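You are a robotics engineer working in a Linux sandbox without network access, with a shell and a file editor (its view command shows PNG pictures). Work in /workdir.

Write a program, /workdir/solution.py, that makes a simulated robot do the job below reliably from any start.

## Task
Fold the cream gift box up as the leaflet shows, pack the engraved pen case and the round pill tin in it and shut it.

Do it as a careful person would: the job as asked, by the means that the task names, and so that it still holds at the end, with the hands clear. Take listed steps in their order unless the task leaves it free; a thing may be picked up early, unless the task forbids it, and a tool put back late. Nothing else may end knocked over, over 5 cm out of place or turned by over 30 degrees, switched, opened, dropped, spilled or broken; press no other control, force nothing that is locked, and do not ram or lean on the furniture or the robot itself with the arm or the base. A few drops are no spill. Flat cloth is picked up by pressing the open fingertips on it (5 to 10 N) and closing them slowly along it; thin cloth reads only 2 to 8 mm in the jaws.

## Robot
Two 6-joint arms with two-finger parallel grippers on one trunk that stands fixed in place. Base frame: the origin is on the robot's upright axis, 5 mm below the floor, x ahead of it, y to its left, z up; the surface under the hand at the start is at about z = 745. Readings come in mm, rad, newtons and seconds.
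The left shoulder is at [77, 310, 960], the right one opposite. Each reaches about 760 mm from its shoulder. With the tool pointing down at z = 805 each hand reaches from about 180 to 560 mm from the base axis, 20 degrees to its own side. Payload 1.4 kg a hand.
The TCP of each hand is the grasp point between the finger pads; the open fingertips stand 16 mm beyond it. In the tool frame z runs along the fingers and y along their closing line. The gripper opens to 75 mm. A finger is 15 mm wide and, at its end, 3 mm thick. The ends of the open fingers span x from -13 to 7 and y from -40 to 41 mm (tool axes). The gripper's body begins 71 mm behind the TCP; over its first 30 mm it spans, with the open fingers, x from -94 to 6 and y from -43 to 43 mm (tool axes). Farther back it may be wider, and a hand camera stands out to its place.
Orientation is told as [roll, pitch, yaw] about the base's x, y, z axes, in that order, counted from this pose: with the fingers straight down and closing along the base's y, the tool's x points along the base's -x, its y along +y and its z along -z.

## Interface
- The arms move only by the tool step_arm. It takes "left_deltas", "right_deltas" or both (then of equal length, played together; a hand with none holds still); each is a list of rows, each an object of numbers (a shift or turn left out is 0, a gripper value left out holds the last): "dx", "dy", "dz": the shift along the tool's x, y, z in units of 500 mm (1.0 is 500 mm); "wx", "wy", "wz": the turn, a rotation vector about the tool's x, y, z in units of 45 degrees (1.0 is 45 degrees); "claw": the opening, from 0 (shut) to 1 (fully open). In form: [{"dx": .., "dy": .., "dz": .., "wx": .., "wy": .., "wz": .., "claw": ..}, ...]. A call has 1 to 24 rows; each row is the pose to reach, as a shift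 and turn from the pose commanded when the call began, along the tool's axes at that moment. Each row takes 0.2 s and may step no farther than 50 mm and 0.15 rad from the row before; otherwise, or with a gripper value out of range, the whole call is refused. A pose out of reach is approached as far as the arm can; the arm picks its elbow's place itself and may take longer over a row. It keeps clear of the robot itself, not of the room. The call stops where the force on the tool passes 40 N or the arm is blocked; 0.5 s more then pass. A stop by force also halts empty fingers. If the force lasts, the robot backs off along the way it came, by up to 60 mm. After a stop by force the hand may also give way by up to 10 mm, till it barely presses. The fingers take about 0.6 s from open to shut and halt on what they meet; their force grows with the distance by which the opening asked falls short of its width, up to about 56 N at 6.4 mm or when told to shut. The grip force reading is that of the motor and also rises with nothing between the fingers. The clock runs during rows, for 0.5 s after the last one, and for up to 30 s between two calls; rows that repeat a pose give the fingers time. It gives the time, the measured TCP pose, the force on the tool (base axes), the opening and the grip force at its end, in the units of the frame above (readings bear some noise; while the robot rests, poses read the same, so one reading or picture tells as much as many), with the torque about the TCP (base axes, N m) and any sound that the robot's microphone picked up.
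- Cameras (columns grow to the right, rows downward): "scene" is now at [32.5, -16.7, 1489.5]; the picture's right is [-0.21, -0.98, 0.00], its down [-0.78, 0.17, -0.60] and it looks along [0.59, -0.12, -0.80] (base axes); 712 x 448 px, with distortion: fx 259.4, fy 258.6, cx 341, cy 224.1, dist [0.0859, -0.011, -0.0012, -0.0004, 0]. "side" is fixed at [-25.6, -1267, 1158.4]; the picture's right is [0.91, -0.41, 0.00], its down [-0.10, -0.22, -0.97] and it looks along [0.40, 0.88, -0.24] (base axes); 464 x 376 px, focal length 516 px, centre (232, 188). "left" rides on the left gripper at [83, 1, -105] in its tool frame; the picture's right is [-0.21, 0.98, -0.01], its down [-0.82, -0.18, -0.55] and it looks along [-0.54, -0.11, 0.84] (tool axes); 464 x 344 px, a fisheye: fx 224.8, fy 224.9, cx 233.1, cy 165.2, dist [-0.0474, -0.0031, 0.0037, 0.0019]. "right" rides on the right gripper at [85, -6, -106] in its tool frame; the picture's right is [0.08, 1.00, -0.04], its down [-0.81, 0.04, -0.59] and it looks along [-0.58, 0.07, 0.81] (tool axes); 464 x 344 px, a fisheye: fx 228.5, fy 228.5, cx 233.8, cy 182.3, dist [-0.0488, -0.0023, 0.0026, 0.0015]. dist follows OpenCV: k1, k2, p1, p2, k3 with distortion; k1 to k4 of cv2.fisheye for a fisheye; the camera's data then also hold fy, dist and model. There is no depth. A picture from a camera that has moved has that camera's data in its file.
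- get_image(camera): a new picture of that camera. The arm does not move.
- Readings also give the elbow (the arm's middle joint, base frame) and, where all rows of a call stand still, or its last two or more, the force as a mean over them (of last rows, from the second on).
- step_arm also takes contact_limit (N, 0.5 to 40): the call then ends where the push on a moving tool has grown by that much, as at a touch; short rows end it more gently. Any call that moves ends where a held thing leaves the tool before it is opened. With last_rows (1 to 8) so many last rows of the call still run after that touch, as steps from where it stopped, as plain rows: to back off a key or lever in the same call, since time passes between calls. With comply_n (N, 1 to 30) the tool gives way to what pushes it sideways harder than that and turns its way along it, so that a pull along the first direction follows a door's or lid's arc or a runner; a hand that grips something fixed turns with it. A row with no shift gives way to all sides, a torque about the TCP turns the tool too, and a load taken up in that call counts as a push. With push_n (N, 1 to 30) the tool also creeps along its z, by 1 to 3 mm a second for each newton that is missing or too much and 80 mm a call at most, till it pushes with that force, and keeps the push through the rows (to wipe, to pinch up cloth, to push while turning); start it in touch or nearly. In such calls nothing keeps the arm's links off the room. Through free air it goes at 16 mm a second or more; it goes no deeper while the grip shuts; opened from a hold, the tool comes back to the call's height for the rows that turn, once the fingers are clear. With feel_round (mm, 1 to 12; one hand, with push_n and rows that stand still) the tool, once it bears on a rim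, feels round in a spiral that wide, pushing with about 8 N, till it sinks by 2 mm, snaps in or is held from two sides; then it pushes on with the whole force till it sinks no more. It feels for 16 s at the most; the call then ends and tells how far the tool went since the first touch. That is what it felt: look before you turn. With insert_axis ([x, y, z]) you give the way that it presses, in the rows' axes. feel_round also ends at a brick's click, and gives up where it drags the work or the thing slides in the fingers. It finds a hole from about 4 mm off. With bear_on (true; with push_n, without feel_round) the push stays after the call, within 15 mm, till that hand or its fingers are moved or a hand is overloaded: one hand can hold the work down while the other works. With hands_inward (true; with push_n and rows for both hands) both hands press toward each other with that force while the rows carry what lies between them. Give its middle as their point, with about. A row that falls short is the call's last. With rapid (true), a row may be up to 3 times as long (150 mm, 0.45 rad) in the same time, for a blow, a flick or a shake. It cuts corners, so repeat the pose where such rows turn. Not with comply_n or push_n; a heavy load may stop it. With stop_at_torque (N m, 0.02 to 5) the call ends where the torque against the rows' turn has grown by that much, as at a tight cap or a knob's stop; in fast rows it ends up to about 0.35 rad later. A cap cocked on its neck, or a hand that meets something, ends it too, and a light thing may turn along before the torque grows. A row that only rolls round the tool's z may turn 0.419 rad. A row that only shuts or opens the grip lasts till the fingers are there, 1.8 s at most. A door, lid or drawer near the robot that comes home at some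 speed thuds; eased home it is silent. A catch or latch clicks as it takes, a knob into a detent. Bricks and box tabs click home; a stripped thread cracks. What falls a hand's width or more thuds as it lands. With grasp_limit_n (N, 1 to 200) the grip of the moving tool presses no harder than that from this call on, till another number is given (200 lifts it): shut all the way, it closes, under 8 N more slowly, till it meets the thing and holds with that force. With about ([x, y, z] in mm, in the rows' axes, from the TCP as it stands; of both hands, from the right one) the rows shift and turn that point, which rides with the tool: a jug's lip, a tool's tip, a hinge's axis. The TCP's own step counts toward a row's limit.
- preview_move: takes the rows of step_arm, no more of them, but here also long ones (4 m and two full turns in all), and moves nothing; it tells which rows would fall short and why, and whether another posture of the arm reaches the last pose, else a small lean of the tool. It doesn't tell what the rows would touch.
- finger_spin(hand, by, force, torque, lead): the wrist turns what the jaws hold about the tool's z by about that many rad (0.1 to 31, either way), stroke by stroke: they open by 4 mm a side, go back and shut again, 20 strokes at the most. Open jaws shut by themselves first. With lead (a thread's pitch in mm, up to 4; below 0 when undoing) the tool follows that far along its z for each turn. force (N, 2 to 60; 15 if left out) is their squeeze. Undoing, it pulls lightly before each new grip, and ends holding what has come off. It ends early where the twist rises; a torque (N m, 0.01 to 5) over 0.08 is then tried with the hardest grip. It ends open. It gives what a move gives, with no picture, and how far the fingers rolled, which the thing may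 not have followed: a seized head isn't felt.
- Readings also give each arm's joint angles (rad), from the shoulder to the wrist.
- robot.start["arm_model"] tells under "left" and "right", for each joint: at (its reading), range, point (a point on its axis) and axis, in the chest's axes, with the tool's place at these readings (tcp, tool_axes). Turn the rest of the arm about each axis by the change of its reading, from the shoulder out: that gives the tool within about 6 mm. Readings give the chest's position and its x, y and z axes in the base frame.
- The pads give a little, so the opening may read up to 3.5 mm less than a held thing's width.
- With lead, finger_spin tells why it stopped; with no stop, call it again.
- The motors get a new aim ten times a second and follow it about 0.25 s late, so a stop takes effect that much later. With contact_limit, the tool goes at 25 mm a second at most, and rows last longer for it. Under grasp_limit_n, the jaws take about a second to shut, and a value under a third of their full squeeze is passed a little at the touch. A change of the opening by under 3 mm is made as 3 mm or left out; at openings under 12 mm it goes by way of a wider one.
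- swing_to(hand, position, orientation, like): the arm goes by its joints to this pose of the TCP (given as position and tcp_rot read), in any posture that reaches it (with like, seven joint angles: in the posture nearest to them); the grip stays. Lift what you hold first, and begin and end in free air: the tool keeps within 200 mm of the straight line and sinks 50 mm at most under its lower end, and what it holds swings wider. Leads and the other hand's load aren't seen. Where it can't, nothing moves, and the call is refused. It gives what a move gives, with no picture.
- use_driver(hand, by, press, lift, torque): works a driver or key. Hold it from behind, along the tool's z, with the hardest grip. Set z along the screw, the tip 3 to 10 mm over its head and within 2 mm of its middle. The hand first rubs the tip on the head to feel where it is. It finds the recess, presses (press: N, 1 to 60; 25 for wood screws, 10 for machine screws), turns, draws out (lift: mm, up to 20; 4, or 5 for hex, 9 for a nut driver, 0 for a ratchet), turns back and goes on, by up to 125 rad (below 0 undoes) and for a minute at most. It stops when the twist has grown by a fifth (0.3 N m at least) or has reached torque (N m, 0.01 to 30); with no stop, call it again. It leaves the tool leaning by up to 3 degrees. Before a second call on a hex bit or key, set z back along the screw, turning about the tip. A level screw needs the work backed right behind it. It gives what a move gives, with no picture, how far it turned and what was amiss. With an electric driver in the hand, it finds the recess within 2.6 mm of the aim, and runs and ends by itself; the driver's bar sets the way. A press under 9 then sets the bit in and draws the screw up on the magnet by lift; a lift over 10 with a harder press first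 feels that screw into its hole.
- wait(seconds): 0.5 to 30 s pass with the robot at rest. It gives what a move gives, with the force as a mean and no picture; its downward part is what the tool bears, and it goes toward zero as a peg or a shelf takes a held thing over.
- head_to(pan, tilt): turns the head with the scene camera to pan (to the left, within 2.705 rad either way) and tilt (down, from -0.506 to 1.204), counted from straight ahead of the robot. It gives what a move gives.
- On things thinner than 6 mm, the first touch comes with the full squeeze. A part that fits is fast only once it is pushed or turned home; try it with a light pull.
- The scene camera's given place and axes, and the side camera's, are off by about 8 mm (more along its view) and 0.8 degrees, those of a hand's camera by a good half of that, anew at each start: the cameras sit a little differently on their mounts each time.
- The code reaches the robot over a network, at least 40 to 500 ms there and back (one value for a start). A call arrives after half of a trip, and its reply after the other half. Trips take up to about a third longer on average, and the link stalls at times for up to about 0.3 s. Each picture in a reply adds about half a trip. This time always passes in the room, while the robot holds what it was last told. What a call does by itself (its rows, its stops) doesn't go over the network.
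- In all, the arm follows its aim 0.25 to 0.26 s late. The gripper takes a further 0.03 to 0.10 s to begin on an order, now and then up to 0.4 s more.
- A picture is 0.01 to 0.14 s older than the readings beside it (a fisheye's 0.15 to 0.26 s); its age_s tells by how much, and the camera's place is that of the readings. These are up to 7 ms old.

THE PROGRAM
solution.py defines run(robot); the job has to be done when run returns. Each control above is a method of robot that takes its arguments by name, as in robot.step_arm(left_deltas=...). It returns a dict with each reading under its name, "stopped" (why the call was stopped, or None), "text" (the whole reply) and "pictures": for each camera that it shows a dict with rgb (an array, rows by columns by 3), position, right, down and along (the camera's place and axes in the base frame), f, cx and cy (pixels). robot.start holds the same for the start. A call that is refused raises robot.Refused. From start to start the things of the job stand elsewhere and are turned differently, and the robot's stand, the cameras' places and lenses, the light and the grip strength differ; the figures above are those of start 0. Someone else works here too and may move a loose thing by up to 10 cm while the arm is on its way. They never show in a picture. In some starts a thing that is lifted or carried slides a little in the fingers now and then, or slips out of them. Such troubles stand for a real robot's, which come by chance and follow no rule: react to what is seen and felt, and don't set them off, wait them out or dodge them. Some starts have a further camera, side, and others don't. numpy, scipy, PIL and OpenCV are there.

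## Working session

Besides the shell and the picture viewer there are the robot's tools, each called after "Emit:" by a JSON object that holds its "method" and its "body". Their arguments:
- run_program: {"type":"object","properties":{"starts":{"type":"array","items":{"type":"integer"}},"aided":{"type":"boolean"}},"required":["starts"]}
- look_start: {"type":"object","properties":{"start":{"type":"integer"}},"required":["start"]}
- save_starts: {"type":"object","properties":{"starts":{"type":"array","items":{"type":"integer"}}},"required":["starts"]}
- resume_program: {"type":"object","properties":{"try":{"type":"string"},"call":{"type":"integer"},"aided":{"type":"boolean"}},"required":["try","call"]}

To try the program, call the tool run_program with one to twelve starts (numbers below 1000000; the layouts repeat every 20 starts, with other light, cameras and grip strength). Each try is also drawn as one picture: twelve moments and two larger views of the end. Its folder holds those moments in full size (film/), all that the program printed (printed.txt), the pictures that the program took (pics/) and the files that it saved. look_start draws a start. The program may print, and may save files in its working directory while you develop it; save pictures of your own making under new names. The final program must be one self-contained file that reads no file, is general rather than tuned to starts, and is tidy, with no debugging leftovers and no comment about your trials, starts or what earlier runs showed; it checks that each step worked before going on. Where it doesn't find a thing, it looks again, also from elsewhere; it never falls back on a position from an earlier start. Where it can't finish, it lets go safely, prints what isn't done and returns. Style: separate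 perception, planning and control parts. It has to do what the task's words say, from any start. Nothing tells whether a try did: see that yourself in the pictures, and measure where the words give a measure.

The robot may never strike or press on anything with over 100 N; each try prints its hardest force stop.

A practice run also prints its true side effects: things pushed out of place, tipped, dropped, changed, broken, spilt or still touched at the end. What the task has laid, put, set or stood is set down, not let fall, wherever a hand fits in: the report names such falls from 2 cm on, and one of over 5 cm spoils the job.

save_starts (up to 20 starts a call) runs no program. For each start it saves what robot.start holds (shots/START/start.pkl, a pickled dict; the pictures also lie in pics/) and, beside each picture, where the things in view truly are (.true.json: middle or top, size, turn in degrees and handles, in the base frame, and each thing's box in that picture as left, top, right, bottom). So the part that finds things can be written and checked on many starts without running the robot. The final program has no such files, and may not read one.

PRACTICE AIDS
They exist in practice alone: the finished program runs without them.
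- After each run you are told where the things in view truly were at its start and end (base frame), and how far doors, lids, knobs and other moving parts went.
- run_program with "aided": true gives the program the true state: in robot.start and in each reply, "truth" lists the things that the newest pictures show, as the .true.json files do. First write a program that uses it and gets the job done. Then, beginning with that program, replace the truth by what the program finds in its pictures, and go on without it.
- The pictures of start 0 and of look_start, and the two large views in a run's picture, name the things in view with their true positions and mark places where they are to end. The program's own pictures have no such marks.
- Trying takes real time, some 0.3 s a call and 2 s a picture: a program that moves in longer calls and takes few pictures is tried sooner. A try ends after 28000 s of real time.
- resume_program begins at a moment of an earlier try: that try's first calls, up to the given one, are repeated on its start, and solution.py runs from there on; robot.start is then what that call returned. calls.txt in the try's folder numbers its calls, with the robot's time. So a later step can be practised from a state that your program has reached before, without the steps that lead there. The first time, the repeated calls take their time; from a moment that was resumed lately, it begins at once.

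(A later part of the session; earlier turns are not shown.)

Emit:
{"method": "run_program", "body": {"starts": [11001,12104,13206,14308,15410,16511,17613,18715,19816,20918], "aided": true}}

```text
start 11001: the program ran to its end; ended at 1551 s after 660 calls; force stops 0; side effects: none; picture: runs/084_start11001/film.png
truly, at the start (base frame, mm): cream gift box middle [377.0, -3.0, 738.0], turned -165.0 degrees; engraved pen case middle [360.0, -444.0, 747.0], turned -81.0 degrees; cream gift box inside top [377.0, -4.0, 740.0], turned -165.0 degrees; round pill tin middle [403.0, 318.0, 747.0], turned 134.0 degrees; cream gift box front wall middle [347.0, 107.0, 738.0], turned to -0.0 degrees (shut 90.0, open 0.0); cream gift box wall top middle [340.0, 135.0, 738.0], turned to -0.0 degrees (shut 90.0, open 0.0); cream gift box inner wall middle [332.0, 163.0, 738.0], turned to -0.0 degrees (shut 90.0, open 0.0); cream gift box right front ear middle [219.0, 75.0, 738.0], turned to -0.0 degrees (shut 90.0, open 0.0); cream gift box left front ear middle [474.0, 143.0, 738.0], turned to -0.0 degrees (shut 90.0, open 0.0); cream gift box right side middle [249.0, -37.0, 738.0], turned to 0.0 degrees (shut 90.0, open 0.0); cream gift box left side middle [505.0, 32.0, 738.0], turned to 0.0 degrees (shut 90.0, open 0.0); cream gift box right back ear middle [279.0, -146.0, 738.0], turned to 0.0 degrees (shut 90.0, open 0.0); cream gift box right lid wing middle [318.0, -252.0, 738.0], turned to 0.0 degrees (shut 90.0, open 0.0); cream gift box back wall middle [406.0, -113.0, 738.0], turned to -0.0 degrees (shut 90.0, open 0.0); cream gift box lid middle [434.0, -217.0, 738.0], turned to 0.0 degrees (shut 90.0, open 0.0); cream gift box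 left back ear middle [534.0, -78.0, 738.0], turned to 0.0 degrees (shut 90.0, open 0.0)
truly, at the end (base frame, mm): cream gift box middle [377.0, 17.0, 738.0], turned -177.0 degrees; engraved pen case middle [382.0, -21.0, 750.0], turned 4.0 degrees; cream gift box inside top [377.0, 15.0, 740.0], turned -177.0 degrees; round pill tin middle [375.0, 46.0, 750.0], turned 137.0 degrees; cream gift box wall top middle [373.0, 101.0, 791.0], turned to 81.8 degrees (shut 90.0, open 0.0)
truly, parts that move: cream gift box front wall turns from 90 (shut) to 0 (open) degrees: -0 at the start, -0.4 to 90.7 on the way, 89.5 at the end; cream gift box wall top turns from 90 (shut) to 0 (open) degrees: -0 at the start, -0.3 to 105.6 on the way, 81.8 at the end; cream gift box inner wall turns from 90 (shut) to 0 (open) degrees: -0 at the start, -0 to 108.1 on the way, 97.3 at the end; cream gift box right front ear turns from 90 (shut) to 0 (open) degrees: -0 at the start, -22.3 to 157 on the way, 89.6 at the end; cream gift box left front ear turns from 90 (shut) to 0 (open) degrees: -0 at the start, -21.9 to 156.7 on the way, 89.6 at the end; cream gift box right side turns from 90 (shut) to 0 (open) degrees: 0 at the start, 0 to 144.2 on the way, 89.6 at the end; cream gift box left side turns from 90 (shut) to 0 (open) degrees: 0 at the start, 0 to 144 on the way, 89.6 at the end; cream gift box right back ear turns from 90 (shut) to 0 (open) degrees: 0 at the start, -18.5 to 157.1 on the way, 89.8 at the end

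start 12104: the program ran to its end; ended at 1675 s after 743 calls; force stops 0; side effects: none; picture: runs/084_start12104/film.png
truly, at the start (base frame, mm): cream gift box middle [389.0, -77.0, 739.0], turned -175.0 degrees; engraved pen case middle [273.0, -472.0, 747.0], turned -135.0 degrees; cream gift box inside top [389.0, -79.0, 740.0], turned -175.0 degrees; round pill tin middle [594.0, 244.0, 747.0], turned 17.0 degrees; cream gift box right back ear middle [269.0, -206.0, 739.0], turned to 0.0 degrees (shut 90.0, open 0.0); cream gift box back wall middle [399.0, -196.0, 739.0], turned to -0.0 degrees (shut 90.0, open 0.0); cream gift box right lid wing middle [290.0, -323.0, 739.0], turned to 0.0 degrees (shut 90.0, open 0.0); cream gift box lid middle [409.0, -309.0, 739.0], turned to 0.0 degrees (shut 90.0, open 0.0); cream gift box right side middle [259.0, -89.0, 739.0], turned to 0.0 degrees (shut 90.0, open 0.0); cream gift box left back ear middle [529.0, -184.0, 739.0], turned to 0.0 degrees (shut 90.0, open 0.0); cream gift box lid flap middle [418.0, -418.0, 739.0], turned to 0.0 degrees (shut 90.0, open 0.0); cream gift box left lid wing middle [528.0, -303.0, 739.0], turned to 0.0 degrees (shut 90.0, open 0.0); cream gift box left side middle [519.0, -66.0, 739.0], turned to 0.0 degrees (shut 90.0, open 0.0); cream gift box right front ear middle [249.0, 31.0, 739.0], turned to -0.0 degrees (shut 90.0, open 0.0); cream gift box front wall middle [379.0, 41.0, 739.0], turned to -0.0 degrees (shut 90.0, open 0.0); cream gift box wall top middle [376.0, 71.0, 739.0], turned to -0.0 degrees (shut 90.0, open 0.0)
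truly, at the end (base frame, mm): cream gift box middle [364.0, 90.0, 739.0], turned -166.0 degrees; engraved pen case middle [361.0, 47.0, 750.0], turned -167.0 degrees; cream gift box inside top [364.0, 88.0, 740.0], turned -166.0 degrees; round pill tin middle [352.0, 125.0, 750.0], turned 1.0 degrees; cream gift box wall top middle [343.0, 176.0, 792.0], turned to 80.9 degrees (shut 90.0, open 0.0); cream gift box left front ear middle [414.0, 193.0, 765.0], turned to 89.6 degrees (shut 90.0, open 0.0); cream gift box front wall middle [342.0, 180.0, 765.0], turned to 89.5 degrees (shut 90.0, open 0.0); cream gift box inner wall middle [344.0, 173.0, 766.0], turned to 98.2 degrees (shut 90.0, open 0.0); cream gift box lid flap middle [345.0, 169.0, 763.0], turned to 86.4 degrees (shut 90.0, open 0.0)
truly, parts that move: cream gift box right back ear turns from 90 (shut) to 0 (open) degrees: 0 at the start, -15.4 to 156.7 on the way, 89.5 at the end; cream gift box back wall turns from 90 (shut) to 0 (open) degrees: -0 at the start, -2.4 to 90.5 on the way, 88.6 at the end; cream gift box right lid wing turns from 90 (shut) to 0 (open) degrees: 0 at the start, 0 to 167.7 on the way, 95.5 at the end; cream gift box lid turns from 90 (shut) to 0 (open) degrees: 0 at the start, -2.1 to 93.6 on the way, 93.6 at the end; cream gift box right side turns from 90 (shut) to 0 (open) degrees: 0 at the start, 0 to 144 on the way, 89.5 at the end; cream gift box left back ear turns from 90 (shut) to 0 (open) degrees: 0 at the start, -36.1 to 156.5 on the way, 89.5 at the end; cream gift box lid flap turns from 90 (shut) to 0 (open) degrees: 0 at the start, 0 to 108.5 on the way, 86.4 at the end; cream gift box left lid wing turns from 90 (shut) to 0 (open) degrees: 0 at the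 start, 0 to 168.8 on the way, 96.2 at the end

start 13206: the program ran to its end; ended at 1656 s after 703 calls; force stops 0; side effects: none; picture: runs/084_start13206/film.png
truly, at the start (base frame, mm): cream gift box middle [422.0, -38.0, 739.0], turned 157.0 degrees; engraved pen case middle [460.0, -385.0, 748.0], turned -101.0 degrees; cream gift box inside top [422.0, -39.0, 741.0], turned 157.0 degrees; round pill tin middle [635.0, 330.0, 748.0], turned -44.0 degrees; cream gift box right lid wing middle [245.0, -186.0, 739.0], turned to 0.0 degrees (shut 90.0, open 0.0); cream gift box right back ear middle [276.0, -87.0, 739.0], turned to 0.0 degrees (shut 90.0, open 0.0); cream gift box lid middle [341.0, -224.0, 739.0], turned to -0.0 degrees (shut 90.0, open 0.0); cream gift box back wall middle [381.0, -133.0, 739.0], turned to -0.0 degrees (shut 90.0, open 0.0); cream gift box lid flap middle [304.0, -311.0, 739.0], turned to 0.0 degrees (shut 90.0, open 0.0); cream gift box right side middle [317.0, 8.0, 739.0], turned to 0.0 degrees (shut 90.0, open 0.0); cream gift box left lid wing middle [436.0, -269.0, 739.0], turned to 0.0 degrees (shut 90.0, open 0.0); cream gift box left back ear middle [486.0, -178.0, 739.0], turned to 0.0 degrees (shut 90.0, open 0.0); cream gift box left side middle [527.0, -83.0, 739.0], turned to 0.0 degrees (shut 90.0, open 0.0); cream gift box right front ear middle [358.0, 103.0, 739.0], turned to -0.0 degrees (shut 90.0, open 0.0); cream gift box front wall middle [464.0, 58.0, 739.0], turned to -0.0 degrees (shut 90.0, open 0.0); cream gift box wall top middle [475.0, 84.0, 739.0], turned to -0.0 degrees (shut 90.0, open 0.0)
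truly, at the end (base frame, mm): cream gift box middle [392.0, 64.0, 739.0], turned -177.0 degrees; engraved pen case middle [390.0, 26.0, 751.0], turned -177.0 degrees; cream gift box inside top [392.0, 62.0, 741.0], turned -177.0 degrees; round pill tin middle [387.0, 95.0, 751.0], turned -42.0 degrees; cream gift box wall top middle [389.0, 140.0, 789.0], turned to 80.7 degrees (shut 90.0, open 0.0); cream gift box front wall middle [389.0, 143.0, 764.0], turned to 89.4 degrees (shut 90.0, open 0.0)
truly, parts that move: cream gift box right lid wing turns from 90 (shut) to 0 (open) degrees: 0 at the start, 0 to 167.9 on the way, 95.1 at the end; cream gift box right back ear turns from 90 (shut) to 0 (open) degrees: 0 at the start, -42.3 to 157.3 on the way, 90.6 at the end; cream gift box lid turns from 90 (shut) to 0 (open) degrees: -0 at the start, -1.8 to 94.8 on the way, 94.8 at the end; cream gift box back wall turns from 90 (shut) to 0 (open) degrees: -0 at the start, -2 to 90.6 on the way, 87.7 at the end; cream gift box lid flap turns from 90 (shut) to 0 (open) degrees: 0 at the start, 0 to 102.1 on the way, 84.9 at the end; cream gift box right side turns from 90 (shut) to 0 (open) degrees: 0 at the start, 0 to 150 on the way, 89.6 at the end; cream gift box left lid wing turns from 90 (shut) to 0 (open) degrees: 0 at the start, 0 to 172 on the way, 97.9 at the end; cream gift box left back ear turns from 90 (shut) to 0 (open) degrees: 0 at the start, -7 to 156.1 on the way, 90 at the end

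start 14308: the program ran to its end; ended at 1737 s after 759 calls; force stops 0; side effects: none; picture: runs/084_start14308/film.png
truly, at the start (base frame, mm): cream gift box middle [479.0, 101.0, 732.0], turned -163.0 degrees; engraved pen case middle [406.0, -266.0, 741.0], turned -13.0 degrees; cream gift box inside top [480.0, 100.0, 734.0], turned -163.0 degrees; round pill tin middle [687.0, 258.0, 740.0], turned 152.0 degrees; cream gift box right back ear middle [391.0, -45.0, 732.0], turned to 0.0 degrees (shut 90.0, open 0.0); cream gift box right lid wing middle [434.0, -150.0, 732.0], turned to 0.0 degrees (shut 90.0, open 0.0); cream gift box right side middle [357.0, 64.0, 732.0], turned to 0.0 degrees (shut 90.0, open 0.0); cream gift box right front ear middle [322.0, 176.0, 732.0], turned to -0.0 degrees (shut 90.0, open 0.0); cream gift box back wall middle [513.0, -8.0, 732.0], turned to -0.0 degrees (shut 90.0, open 0.0); cream gift box lid middle [545.0, -112.0, 732.0], turned to 0.0 degrees (shut 90.0, open 0.0); cream gift box wall top middle [437.0, 237.0, 732.0], turned to -0.0 degrees (shut 90.0, open 0.0); cream gift box front wall middle [445.0, 211.0, 732.0], turned to -0.0 degrees (shut 90.0, open 0.0); cream gift box inner wall middle [429.0, 263.0, 732.0], turned to -0.0 degrees (shut 90.0, open 0.0); cream gift box lid flap middle [576.0, -212.0, 732.0], turned to 0.0 degrees (shut 90.0, open 0.0); cream gift box left front ear middle [566.0, 252.0, 732.0], turned to -0.0 degrees (shut 90.0, open 0.0); cream gift box left lid wing middle [659.0, -81.0, 732.0], turned to 0.0 degrees (shut 90.0, open 0.0)
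truly, at the end (base frame, mm): cream gift box middle [435.0, 124.0, 732.0], turned -178.0 degrees; engraved pen case middle [437.0, 83.0, 744.0], turned 2.0 degrees; cream gift box inside top [435.0, 122.0, 734.0], turned -178.0 degrees; round pill tin middle [429.0, 153.0, 743.0], turned 154.0 degrees; cream gift box wall top middle [431.0, 211.0, 781.0], turned to 80.7 degrees (shut 90.0, open 0.0); cream gift box front wall middle [431.0, 215.0, 757.0], turned to 89.5 degrees (shut 90.0, open 0.0); cream gift box inner wall middle [431.0, 207.0, 758.0], turned to 98.4 degrees (shut 90.0, open 0.0); cream gift box right front ear middle [359.0, 208.0, 757.0], turned to 89.6 degrees (shut 90.0, open 0.0); cream gift box lid flap middle [432.0, 203.0, 754.0], turned to 85.1 degrees (shut 90.0, open 0.0); cream gift box left front ear middle [504.0, 214.0, 757.0], turned to 89.6 degrees (shut 90.0, open 0.0); cream gift box lid middle [435.0, 117.0, 778.0], turned to 94.6 degrees (shut 90.0, open 0.0)
truly, parts that move: cream gift box right back ear turns from 90 (shut) to 0 (open) degrees: 0 at the start, -27.9 to 156.3 on the way, 89.8 at the end; cream gift box right lid wing turns from 90 (shut) to 0 (open) degrees: 0 at the start, 0 to 167.2 on the way, 95.1 at the end; cream gift box right side turns from 90 (shut) to 0 (open) degrees: 0 at the start, 0 to 146.6 on the way, 89.6 at the end; cream gift box right front ear turns from 90 (shut) to 0 (open) degrees: -0 at the start, -27.9 to 156.9 on the way, 89.6 at the end; cream gift box back wall turns from 90 (shut) to 0 (open) degrees: -0 at the start, -0.9 to 90.5 on the way, 87.6 at the end; cream gift box lid turns from 90 (shut) to 0 (open) degrees: 0 at the start, -2.3 to 94.6 on the way, 94.6 at the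 end; cream gift box wall top turns from 90 (shut) to 0 (open) degrees: -0 at the start, -0.7 to 102.9 on the way, 80.7 at the end; cream gift box front wall turns from 90 (shut) to 0 (open) degrees: -0 at the start, -1.1 to 90.7 on the way, 89.5 at the end

start 15410: the program ran to its end; ended at 1664 s after 717 calls; force stops 0; side effects: none; picture: runs/084_start15410/film.png
truly, at the start (base frame, mm): cream gift box middle [330.0, 62.0, 737.0], turned 169.0 degrees; engraved pen case middle [503.0, -383.0, 746.0], turned -63.0 degrees; cream gift box inside top [329.0, 60.0, 739.0], turned 169.0 degrees; round pill tin middle [405.0, 443.0, 746.0], turned -128.0 degrees; cream gift box lid flap middle [263.0, -277.0, 737.0], turned to 0.0 degrees (shut 90.0, open 0.0); cream gift box left lid wing middle [389.0, -193.0, 737.0], turned to 0.0 degrees (shut 90.0, open 0.0); cream gift box lid middle [284.0, -169.0, 737.0], turned to 0.0 degrees (shut 90.0, open 0.0); cream gift box inner wall middle [364.0, 235.0, 737.0], turned to -0.0 degrees (shut 90.0, open 0.0); cream gift box right front ear middle [238.0, 202.0, 737.0], turned to -0.0 degrees (shut 90.0, open 0.0); cream gift box wall top middle [359.0, 208.0, 737.0], turned to -0.0 degrees (shut 90.0, open 0.0); cream gift box right lid wing middle [178.0, -151.0, 737.0], turned to 0.0 degrees (shut 90.0, open 0.0); cream gift box front wall middle [353.0, 180.0, 737.0], turned to -0.0 degrees (shut 90.0, open 0.0)
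truly, at the end (base frame, mm): cream gift box middle [395.0, 58.0, 737.0], turned -178.0 degrees; engraved pen case middle [393.0, 15.0, 749.0], turned 2.0 degrees; cream gift box inside top [395.0, 56.0, 739.0], turned -178.0 degrees; round pill tin middle [392.0, 89.0, 749.0], turned -123.0 degrees; cream gift box wall top middle [391.0, 150.0, 788.0], turned to 80.8 degrees (shut 90.0, open 0.0); cream gift box front wall middle [391.0, 153.0, 763.0], turned to 89.5 degrees (shut 90.0, open 0.0); cream gift box inner wall middle [391.0, 146.0, 764.0], turned to 98.2 degrees (shut 90.0, open 0.0); cream gift box left front ear middle [455.0, 152.0, 763.0], turned to 89.6 degrees (shut 90.0, open 0.0); cream gift box right front ear middle [326.0, 147.0, 763.0], turned to 89.6 degrees (shut 90.0, open 0.0); cream gift box lid flap middle [391.0, 141.0, 760.0], turned to 85.5 degrees (shut 90.0, open 0.0)
truly, parts that move: cream gift box lid flap turns from 90 (shut) to 0 (open) degrees: 0 at the start, 0 to 106.6 on the way, 85.5 at the end; cream gift box left lid wing turns from 90 (shut) to 0 (open) degrees: 0 at the start, 0 to 172 on the way, 96.9 at the end; cream gift box lid turns from 90 (shut) to 0 (open) degrees: 0 at the start, -2.3 to 94.3 on the way, 94.3 at the end; cream gift box inner wall turns from 90 (shut) to 0 (open) degrees: -0 at the start, -0 to 108.8 on the way, 98.2 at the end; cream gift box right front ear turns from 90 (shut) to 0 (open) degrees: -0 at the start, -17.1 to 156.7 on the way, 89.6 at the end; cream gift box wall top turns from 90 (shut) to 0 (open) degrees: -0 at the start, -0.7 to 100.8 on the way, 80.8 at the end; cream gift box right lid wing turns from 90 (shut) to 0 (open) degrees: 0 at the start, 0 to 171.2 on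 the way, 97.6 at the end; cream gift box front wall turns from 90 (shut) to 0 (open) degrees: -0 at the start, -1.1 to 90.7 on the way, 89.5 at the end

start 16511: the program ran to its end; ended at 1603 s after 697 calls; force stops 0; side effects: none; picture: runs/084_start16511/film.png
truly, at the start (base frame, mm): cream gift box middle [435.0, -7.0, 745.0], turned 152.0 degrees; engraved pen case middle [516.0, -359.0, 753.0], turned -171.0 degrees; cream gift box inside top [434.0, -9.0, 746.0], turned 152.0 degrees; round pill tin middle [591.0, 289.0, 753.0], turned -37.0 degrees; cream gift box lid middle [328.0, -206.0, 745.0], turned to 0.0 degrees (shut 90.0, open 0.0); cream gift box right lid wing middle [232.0, -158.0, 745.0], turned to 0.0 degrees (shut 90.0, open 0.0); cream gift box back wall middle [380.0, -109.0, 745.0], turned to -0.0 degrees (shut 90.0, open 0.0); cream gift box right back ear middle [277.0, -53.0, 745.0], turned to 0.0 degrees (shut 90.0, open 0.0); cream gift box lid flap middle [278.0, -299.0, 745.0], turned to 0.0 degrees (shut 90.0, open 0.0); cream gift box left lid wing middle [421.0, -259.0, 745.0], turned to 0.0 degrees (shut 90.0, open 0.0); cream gift box left back ear middle [484.0, -164.0, 745.0], turned to 0.0 degrees (shut 90.0, open 0.0); cream gift box right side middle [331.0, 49.0, 745.0], turned to 0.0 degrees (shut 90.0, open 0.0); cream gift box left side middle [539.0, -63.0, 745.0], turned to 0.0 degrees (shut 90.0, open 0.0); cream gift box front wall middle [489.0, 95.0, 745.0], turned to -0.0 degrees (shut 90.0, open 0.0); cream gift box right front ear middle [386.0, 152.0, 745.0], turned to -0.0 degrees (shut 90.0, open 0.0); cream gift box wall top middle [502.0, 118.0, 745.0], turned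 to -0.0 degrees (shut 90.0, open 0.0)
truly, at the end (base frame, mm): cream gift box middle [422.0, 112.0, 745.0], turned -175.0 degrees; engraved pen case middle [422.0, 71.0, 756.0], turned -176.0 degrees; cream gift box inside top [423.0, 110.0, 746.0], turned -175.0 degrees; round pill tin middle [419.0, 144.0, 756.0], turned -122.0 degrees; cream gift box wall top middle [415.0, 201.0, 793.0], turned to 81.0 degrees (shut 90.0, open 0.0); cream gift box front wall middle [415.0, 204.0, 769.0], turned to 89.5 degrees (shut 90.0, open 0.0); cream gift box inner wall middle [416.0, 197.0, 770.0], turned to 98.0 degrees (shut 90.0, open 0.0); cream gift box right front ear middle [350.0, 195.0, 769.0], turned to 89.6 degrees (shut 90.0, open 0.0); cream gift box left front ear middle [481.0, 206.0, 769.0], turned to 89.6 degrees (shut 90.0, open 0.0); cream gift box lid flap middle [416.0, 192.0, 766.0], turned to 85.6 degrees (shut 90.0, open 0.0); cream gift box lid middle [423.0, 106.0, 789.0], turned to 94.2 degrees (shut 90.0, open 0.0)
truly, parts that move: cream gift box lid turns from 90 (shut) to 0 (open) degrees: 0 at the start, -1.9 to 94.2 on the way, 94.2 at the end; cream gift box right lid wing turns from 90 (shut) to 0 (open) degrees: 0 at the start, 0 to 170.8 on the way, 96.8 at the end; cream gift box back wall turns from 90 (shut) to 0 (open) degrees: -0 at the start, -1.4 to 90.5 on the way, 87.9 at the end; cream gift box right back ear turns from 90 (shut) to 0 (open) degrees: 0 at the start, -27 to 156.6 on the way, 90.3 at the end; cream gift box lid flap turns from 90 (shut) to 0 (open) degrees: 0 at the start, 0 to 110.1 on the way, 85.6 at the end; cream gift box left lid wing turns from 90 (shut) to 0 (open) degrees: 0 at the start, 0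 to 167.6 on the way, 94 at the end; cream gift box left back ear turns from 90 (shut) to 0 (open) degrees: 0 at the start, -10.7 to 152 on the way, 90.3 at the end; cream gift box right side turns from 90 (shut) to 0 (open) degrees: 0 at the start, 0 to 145.8 on the way, 89.5 at the end

start 17613: the program ran to its end; ended at 1670 s after 642 calls; force stops 0; side effects: none; picture: runs/084_start17613/film.png
truly, at the start (base frame, mm): cream gift box middle [387.0, 42.0, 739.0], turned 161.0 degrees; engraved pen case middle [414.0, -369.0, 748.0], turned -3.0 degrees; cream gift box inside top [387.0, 41.0, 741.0], turned 161.0 degrees; round pill tin middle [481.0, 361.0, 747.0], turned -28.0 degrees; cream gift box back wall middle [351.0, -61.0, 739.0], turned to -0.0 degrees (shut 90.0, open 0.0); cream gift box lid middle [317.0, -159.0, 739.0], turned to 0.0 degrees (shut 90.0, open 0.0); cream gift box right back ear middle [241.0, -21.0, 739.0], turned to 0.0 degrees (shut 90.0, open 0.0); cream gift box right lid wing middle [215.0, -127.0, 739.0], turned to 0.0 degrees (shut 90.0, open 0.0); cream gift box left back ear middle [462.0, -99.0, 739.0], turned to 0.0 degrees (shut 90.0, open 0.0); cream gift box left lid wing middle [416.0, -198.0, 739.0], turned to 0.0 degrees (shut 90.0, open 0.0); cream gift box right front ear middle [312.0, 182.0, 739.0], turned to -0.0 degrees (shut 90.0, open 0.0); cream gift box right side middle [277.0, 81.0, 739.0], turned to 0.0 degrees (shut 90.0, open 0.0); cream gift box lid flap middle [284.0, -253.0, 739.0], turned to 0.0 degrees (shut 90.0, open 0.0); cream gift box front wall middle [424.0, 146.0, 739.0], turned to -0.0 degrees (shut 90.0, open 0.0); cream gift box wall top middle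 [434.0, 174.0, 739.0], turned to -0.0 degrees (shut 90.0, open 0.0); cream gift box left side middle [498.0, 4.0, 739.0], turned to 0.0 degrees (shut 90.0, open 0.0)
truly, at the end (base frame, mm): cream gift box middle [372.0, 59.0, 739.0], turned 179.0 degrees; engraved pen case middle [371.0, 22.0, 751.0], turned -1.0 degrees; cream gift box inside top [372.0, 57.0, 741.0], turned 179.0 degrees; round pill tin middle [373.0, 90.0, 750.0], turned -28.0 degrees; cream gift box wall top middle [373.0, 138.0, 794.0], turned to 80.8 degrees (shut 90.0, open 0.0); cream gift box front wall middle [373.0, 141.0, 766.0], turned to 89.5 degrees (shut 90.0, open 0.0)
truly, parts that move: cream gift box back wall turns from 90 (shut) to 0 (open) degrees: -0 at the start, -0.9 to 90.5 on the way, 87.9 at the end; cream gift box lid turns from 90 (shut) to 0 (open) degrees: 0 at the start, -2 to 94.5 on the way, 94.5 at the end; cream gift box right back ear turns from 90 (shut) to 0 (open) degrees: 0 at the start, -29.5 to 156.6 on the way, 89.9 at the end; cream gift box right lid wing turns from 90 (shut) to 0 (open) degrees: 0 at the start, 0 to 166.6 on the way, 96.1 at the end; cream gift box left back ear turns from 90 (shut) to 0 (open) degrees: 0 at the start, -14 to 156.5 on the way, 89.9 at the end; cream gift box left lid wing turns from 90 (shut) to 0 (open) degrees: 0 at the start, 0 to 172 on the way, 98.7 at the end; cream gift box right front ear turns from 90 (shut) to 0 (open) degrees: -0 at the start, -29.8 to 157.1 on the way, 89.6 at the end; cream gift box right side turns from 90 (shut) to 0 (open) degrees: 0 at the start, 0 to 147.3 on the way, 89.6 at the end

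start 18715: the program ran to its end; ended at 1776 s after 728 calls; force stops 0; side effects: none; picture: runs/084_start18715/film.png
truly, at the start (base frame, mm): cream gift box middle [444.0, -12.0, 742.0], turned 165.0 degrees; engraved pen case middle [352.0, -460.0, 750.0], turned 52.0 degrees; cream gift box inside top [444.0, -14.0, 743.0], turned 165.0 degrees; round pill tin middle [488.0, 357.0, 750.0], turned 110.0 degrees; cream gift box right lid wing middle [268.0, -214.0, 742.0], turned to 0.0 degrees (shut 90.0, open 0.0); cream gift box right back ear middle [289.0, -96.0, 742.0], turned to 0.0 degrees (shut 90.0, open 0.0); cream gift box lid middle [384.0, -241.0, 742.0], turned to 0.0 degrees (shut 90.0, open 0.0); cream gift box back wall middle [413.0, -129.0, 742.0], turned to -0.0 degrees (shut 90.0, open 0.0); cream gift box lid flap middle [355.0, -349.0, 742.0], turned to 0.0 degrees (shut 90.0, open 0.0); cream gift box right side middle [319.0, 21.0, 742.0], turned to 0.0 degrees (shut 90.0, open 0.0); cream gift box left lid wing middle [498.0, -275.0, 742.0], turned to 0.0 degrees (shut 90.0, open 0.0); cream gift box left back ear middle [538.0, -162.0, 742.0], turned to 0.0 degrees (shut 90.0, open 0.0); cream gift box left side middle [569.0, -45.0, 742.0], turned to 0.0 degrees (shut 90.0, open 0.0); cream gift box right front ear middle [351.0, 140.0, 742.0], turned to -0.0 degrees (shut 90.0, open 0.0); cream gift box front wall middle [475.0, 105.0, 742.0], turned to -0.0 degrees (shut 90.0, open 0.0); cream gift box inner wall middle [490.0, 160.0, 742.0], turned to 0.0 degrees (shut 90.0, open 0.0)
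truly, at the end (base frame, mm): cream gift box middle [395.0, 72.0, 742.0], turned -180.0 degrees; engraved pen case middle [397.0, 28.0, 753.0], turned 0.0 degrees; cream gift box inside top [395.0, 70.0, 743.0], turned -180.0 degrees; round pill tin middle [393.0, 103.0, 753.0], turned 110.0 degrees; cream gift box wall top middle [395.0, 164.0, 793.0], turned to 81.6 degrees (shut 90.0, open 0.0); cream gift box front wall middle [395.0, 168.0, 767.0], turned to 89.5 degrees (shut 90.0, open 0.0); cream gift box inner wall middle [395.0, 161.0, 768.0], turned to 97.6 degrees (shut 90.0, open 0.0); cream gift box right front ear middle [322.0, 164.0, 767.0], turned to 89.6 degrees (shut 90.0, open 0.0); cream gift box left front ear middle [467.0, 165.0, 767.0], turned to 89.6 degrees (shut 90.0, open 0.0); cream gift box lid flap middle [395.0, 156.0, 765.0], turned to 85.4 degrees (shut 90.0, open 0.0)
truly, parts that move: cream gift box right lid wing turns from 90 (shut) to 0 (open) degrees: 0 at the start, 0 to 166 on the way, 93.6 at the end; cream gift box right back ear turns from 90 (shut) to 0 (open) degrees: 0 at the start, -40.8 to 156.9 on the way, 89.8 at the end; cream gift box lid turns from 90 (shut) to 0 (open) degrees: 0 at the start, -1.9 to 94.4 on the way, 94.4 at the end; cream gift box back wall turns from 90 (shut) to 0 (open) degrees: -0 at the start, -1.7 to 90.5 on the way, 87.7 at the end; cream gift box lid flap turns from 90 (shut) to 0 (open) degrees: 0 at the start, 0 to 99.1 on the way, 85.4 at the end; cream gift box right side turns from 90 (shut) to 0 (open) degrees: 0 at the start, 0 to 149.8 on the way, 89.6 at the end; cream gift box left lid wing turns from 90 (shut) to 0 (open) degrees: 0 at the start, 0 to 160.2 on the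 way, 91.3 at the end; cream gift box left back ear turns from 90 (shut) to 0 (open) degrees: 0 at the start, -7.5 to 156.2 on the way, 89.8 at the end

start 19816: the program ran to its end; ended at 1666 s after 673 calls; force stops 0; side effects: none; picture: runs/084_start19816/film.png
truly, at the start (base frame, mm): cream gift box middle [332.0, 33.0, 748.0], turned -146.0 degrees; engraved pen case middle [336.0, -359.0, 756.0], turned -16.0 degrees; cream gift box inside top [333.0, 31.0, 749.0], turned -146.0 degrees; round pill tin middle [483.0, 320.0, 756.0], turned 128.0 degrees; cream gift box right back ear middle [292.0, -126.0, 748.0], turned to 0.0 degrees (shut 90.0, open 0.0); cream gift box right lid wing middle [361.0, -211.0, 748.0], turned to 0.0 degrees (shut 90.0, open 0.0); cream gift box back wall middle [393.0, -59.0, 748.0], turned to -0.0 degrees (shut 90.0, open 0.0); cream gift box right side middle [231.0, -34.0, 748.0], turned to 0.0 degrees (shut 90.0, open 0.0); cream gift box lid middle [452.0, -147.0, 748.0], turned to 0.0 degrees (shut 90.0, open 0.0); cream gift box front wall middle [271.0, 125.0, 748.0], turned to -0.0 degrees (shut 90.0, open 0.0); cream gift box wall top middle [255.0, 148.0, 748.0], turned to -0.0 degrees (shut 90.0, open 0.0); cream gift box inner wall middle [239.0, 172.0, 748.0], turned to -0.0 degrees (shut 90.0, open 0.0); cream gift box right front ear middle [170.0, 58.0, 748.0], turned to -0.0 degrees (shut 90.0, open 0.0); cream gift box lid flap middle [507.0, -231.0, 748.0], turned to 0.0 degrees (shut 90.0, open 0.0); cream gift box left front ear middle [371.0, 192.0, 748.0], turned to -0.0 degrees (shut 90.0, open 0.0); cream gift box left back ear middle [493.0, 8.0, 748.0], turned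 to 0.0 degrees (shut 90.0, open 0.0)
truly, at the end (base frame, mm): cream gift box middle [388.0, 47.0, 748.0], turned -177.0 degrees; engraved pen case middle [391.0, 6.0, 759.0], turned 3.0 degrees; cream gift box inside top [388.0, 46.0, 749.0], turned -177.0 degrees; round pill tin middle [384.0, 72.0, 759.0], turned 96.0 degrees; cream gift box wall top middle [383.0, 129.0, 799.0], turned to 80.9 degrees (shut 90.0, open 0.0); cream gift box front wall middle [383.0, 133.0, 773.0], turned to 89.5 degrees (shut 90.0, open 0.0); cream gift box inner wall middle [383.0, 125.0, 775.0], turned to 98.2 degrees (shut 90.0, open 0.0); cream gift box left front ear middle [449.0, 133.0, 773.0], turned to 89.6 degrees (shut 90.0, open 0.0)
truly, parts that move: cream gift box right back ear turns from 90 (shut) to 0 (open) degrees: 0 at the start, -27.9 to 156.5 on the way, 90 at the end; cream gift box right lid wing turns from 90 (shut) to 0 (open) degrees: 0 at the start, 0 to 170.3 on the way, 97.3 at the end; cream gift box back wall turns from 90 (shut) to 0 (open) degrees: -0 at the start, -0.8 to 90.5 on the way, 87.8 at the end; cream gift box right side turns from 90 (shut) to 0 (open) degrees: 0 at the start, 0 to 146.8 on the way, 89.6 at the end; cream gift box lid turns from 90 (shut) to 0 (open) degrees: 0 at the start, -2.2 to 94.5 on the way, 94.5 at the end; cream gift box front wall turns from 90 (shut) to 0 (open) degrees: -0 at the start, -1.3 to 90.6 on the way, 89.5 at the end; cream gift box wall top turns from 90 (shut) to 0 (open) degrees: -0 at the start, -0.5 to 106 on the way, 80.9 at the end; cream gift box inner wall turns from 90 (shut) to 0 (open) degrees: -0 at the start, -0 to 109.1 on the way, 98.2 at the end

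start 20918: the program ran to its end; ended at 1597 s after 709 calls; force stops 0; side effects: none; picture: runs/084_start20918/film.png
truly, at the start (base frame, mm): cream gift box middle [354.0, 124.0, 748.0], turned 169.0 degrees; engraved pen case middle [241.0, -335.0, 757.0], turned 54.0 degrees; cream gift box inside top [354.0, 123.0, 750.0], turned 169.0 degrees; round pill tin middle [372.0, 451.0, 757.0], turned 94.0 degrees; cream gift box lid middle [315.0, -81.0, 748.0], turned to 0.0 degrees (shut 90.0, open 0.0); cream gift box right lid wing middle [199.0, -63.0, 748.0], turned to 0.0 degrees (shut 90.0, open 0.0); cream gift box back wall middle [334.0, 19.0, 748.0], turned to -0.0 degrees (shut 90.0, open 0.0); cream gift box lid flap middle [296.0, -177.0, 748.0], turned to 0.0 degrees (shut 90.0, open 0.0); cream gift box right back ear middle [209.0, 44.0, 748.0], turned to 0.0 degrees (shut 90.0, open 0.0); cream gift box right front ear middle [250.0, 254.0, 748.0], turned to -0.0 degrees (shut 90.0, open 0.0); cream gift box left lid wing middle [429.0, -107.0, 748.0], turned to 0.0 degrees (shut 90.0, open 0.0); cream gift box wall top middle [380.0, 259.0, 748.0], turned to -0.0 degrees (shut 90.0, open 0.0); cream gift box front wall middle [375.0, 230.0, 748.0], turned to -0.0 degrees (shut 90.0, open 0.0); cream gift box inner wall middle [386.0, 288.0, 748.0], turned to -0.0 degrees (shut 90.0, open 0.0); cream gift box right side middle [230.0, 148.0, 748.0], turned to 0.0 degrees (shut 90.0, open 0.0); cream gift box left back ear middle [459.0, -5.0, 748.0], turned to 0.0 degrees (shut 90.0, open 0.0)
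truly, at the end (base frame, mm): cream gift box middle [351.0, 60.0, 748.0], turned -170.0 degrees; engraved pen case middle [355.0, 22.0, 760.0], turned 10.0 degrees; cream gift box inside top [351.0, 58.0, 750.0], turned -170.0 degrees; round pill tin middle [344.0, 86.0, 760.0], turned 75.0 degrees; cream gift box wall top middle [337.0, 136.0, 802.0], turned to 80.4 degrees (shut 90.0, open 0.0); cream gift box left front ear middle [406.0, 149.0, 775.0], turned to 89.6 degrees (shut 90.0, open 0.0)
truly, parts that move: cream gift box lid turns from 90 (shut) to 0 (open) degrees: 0 at the start, -1.8 to 92.6 on the way, 92.6 at the end; cream gift box right lid wing turns from 90 (shut) to 0 (open) degrees: 0 at the start, 0 to 172 on the way, 97.9 at the end; cream gift box back wall turns from 90 (shut) to 0 (open) degrees: -0 at the start, -0.5 to 90.5 on the way, 89.8 at the end; cream gift box lid flap turns from 90 (shut) to 0 (open) degrees: 0 at the start, 0 to 112.1 on the way, 87.6 at the end; cream gift box right back ear turns from 90 (shut) to 0 (open) degrees: 0 at the start, -26.8 to 157 on the way, 89.6 at the end; cream gift box right front ear turns from 90 (shut) to 0 (open) degrees: -0 at the start, -26.9 to 156.7 on the way, 89.6 at the end; cream gift box left lid wing turns from 90 (shut) to 0 (open) degrees: 0 at the start, 0 to 171 on the way, 97.8 at the end; cream gift box wall top turns from 90 (shut) to 0 (open) degrees: -0 at the start, -0.7 to 102.6 on the way, 80.4 at the end
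```

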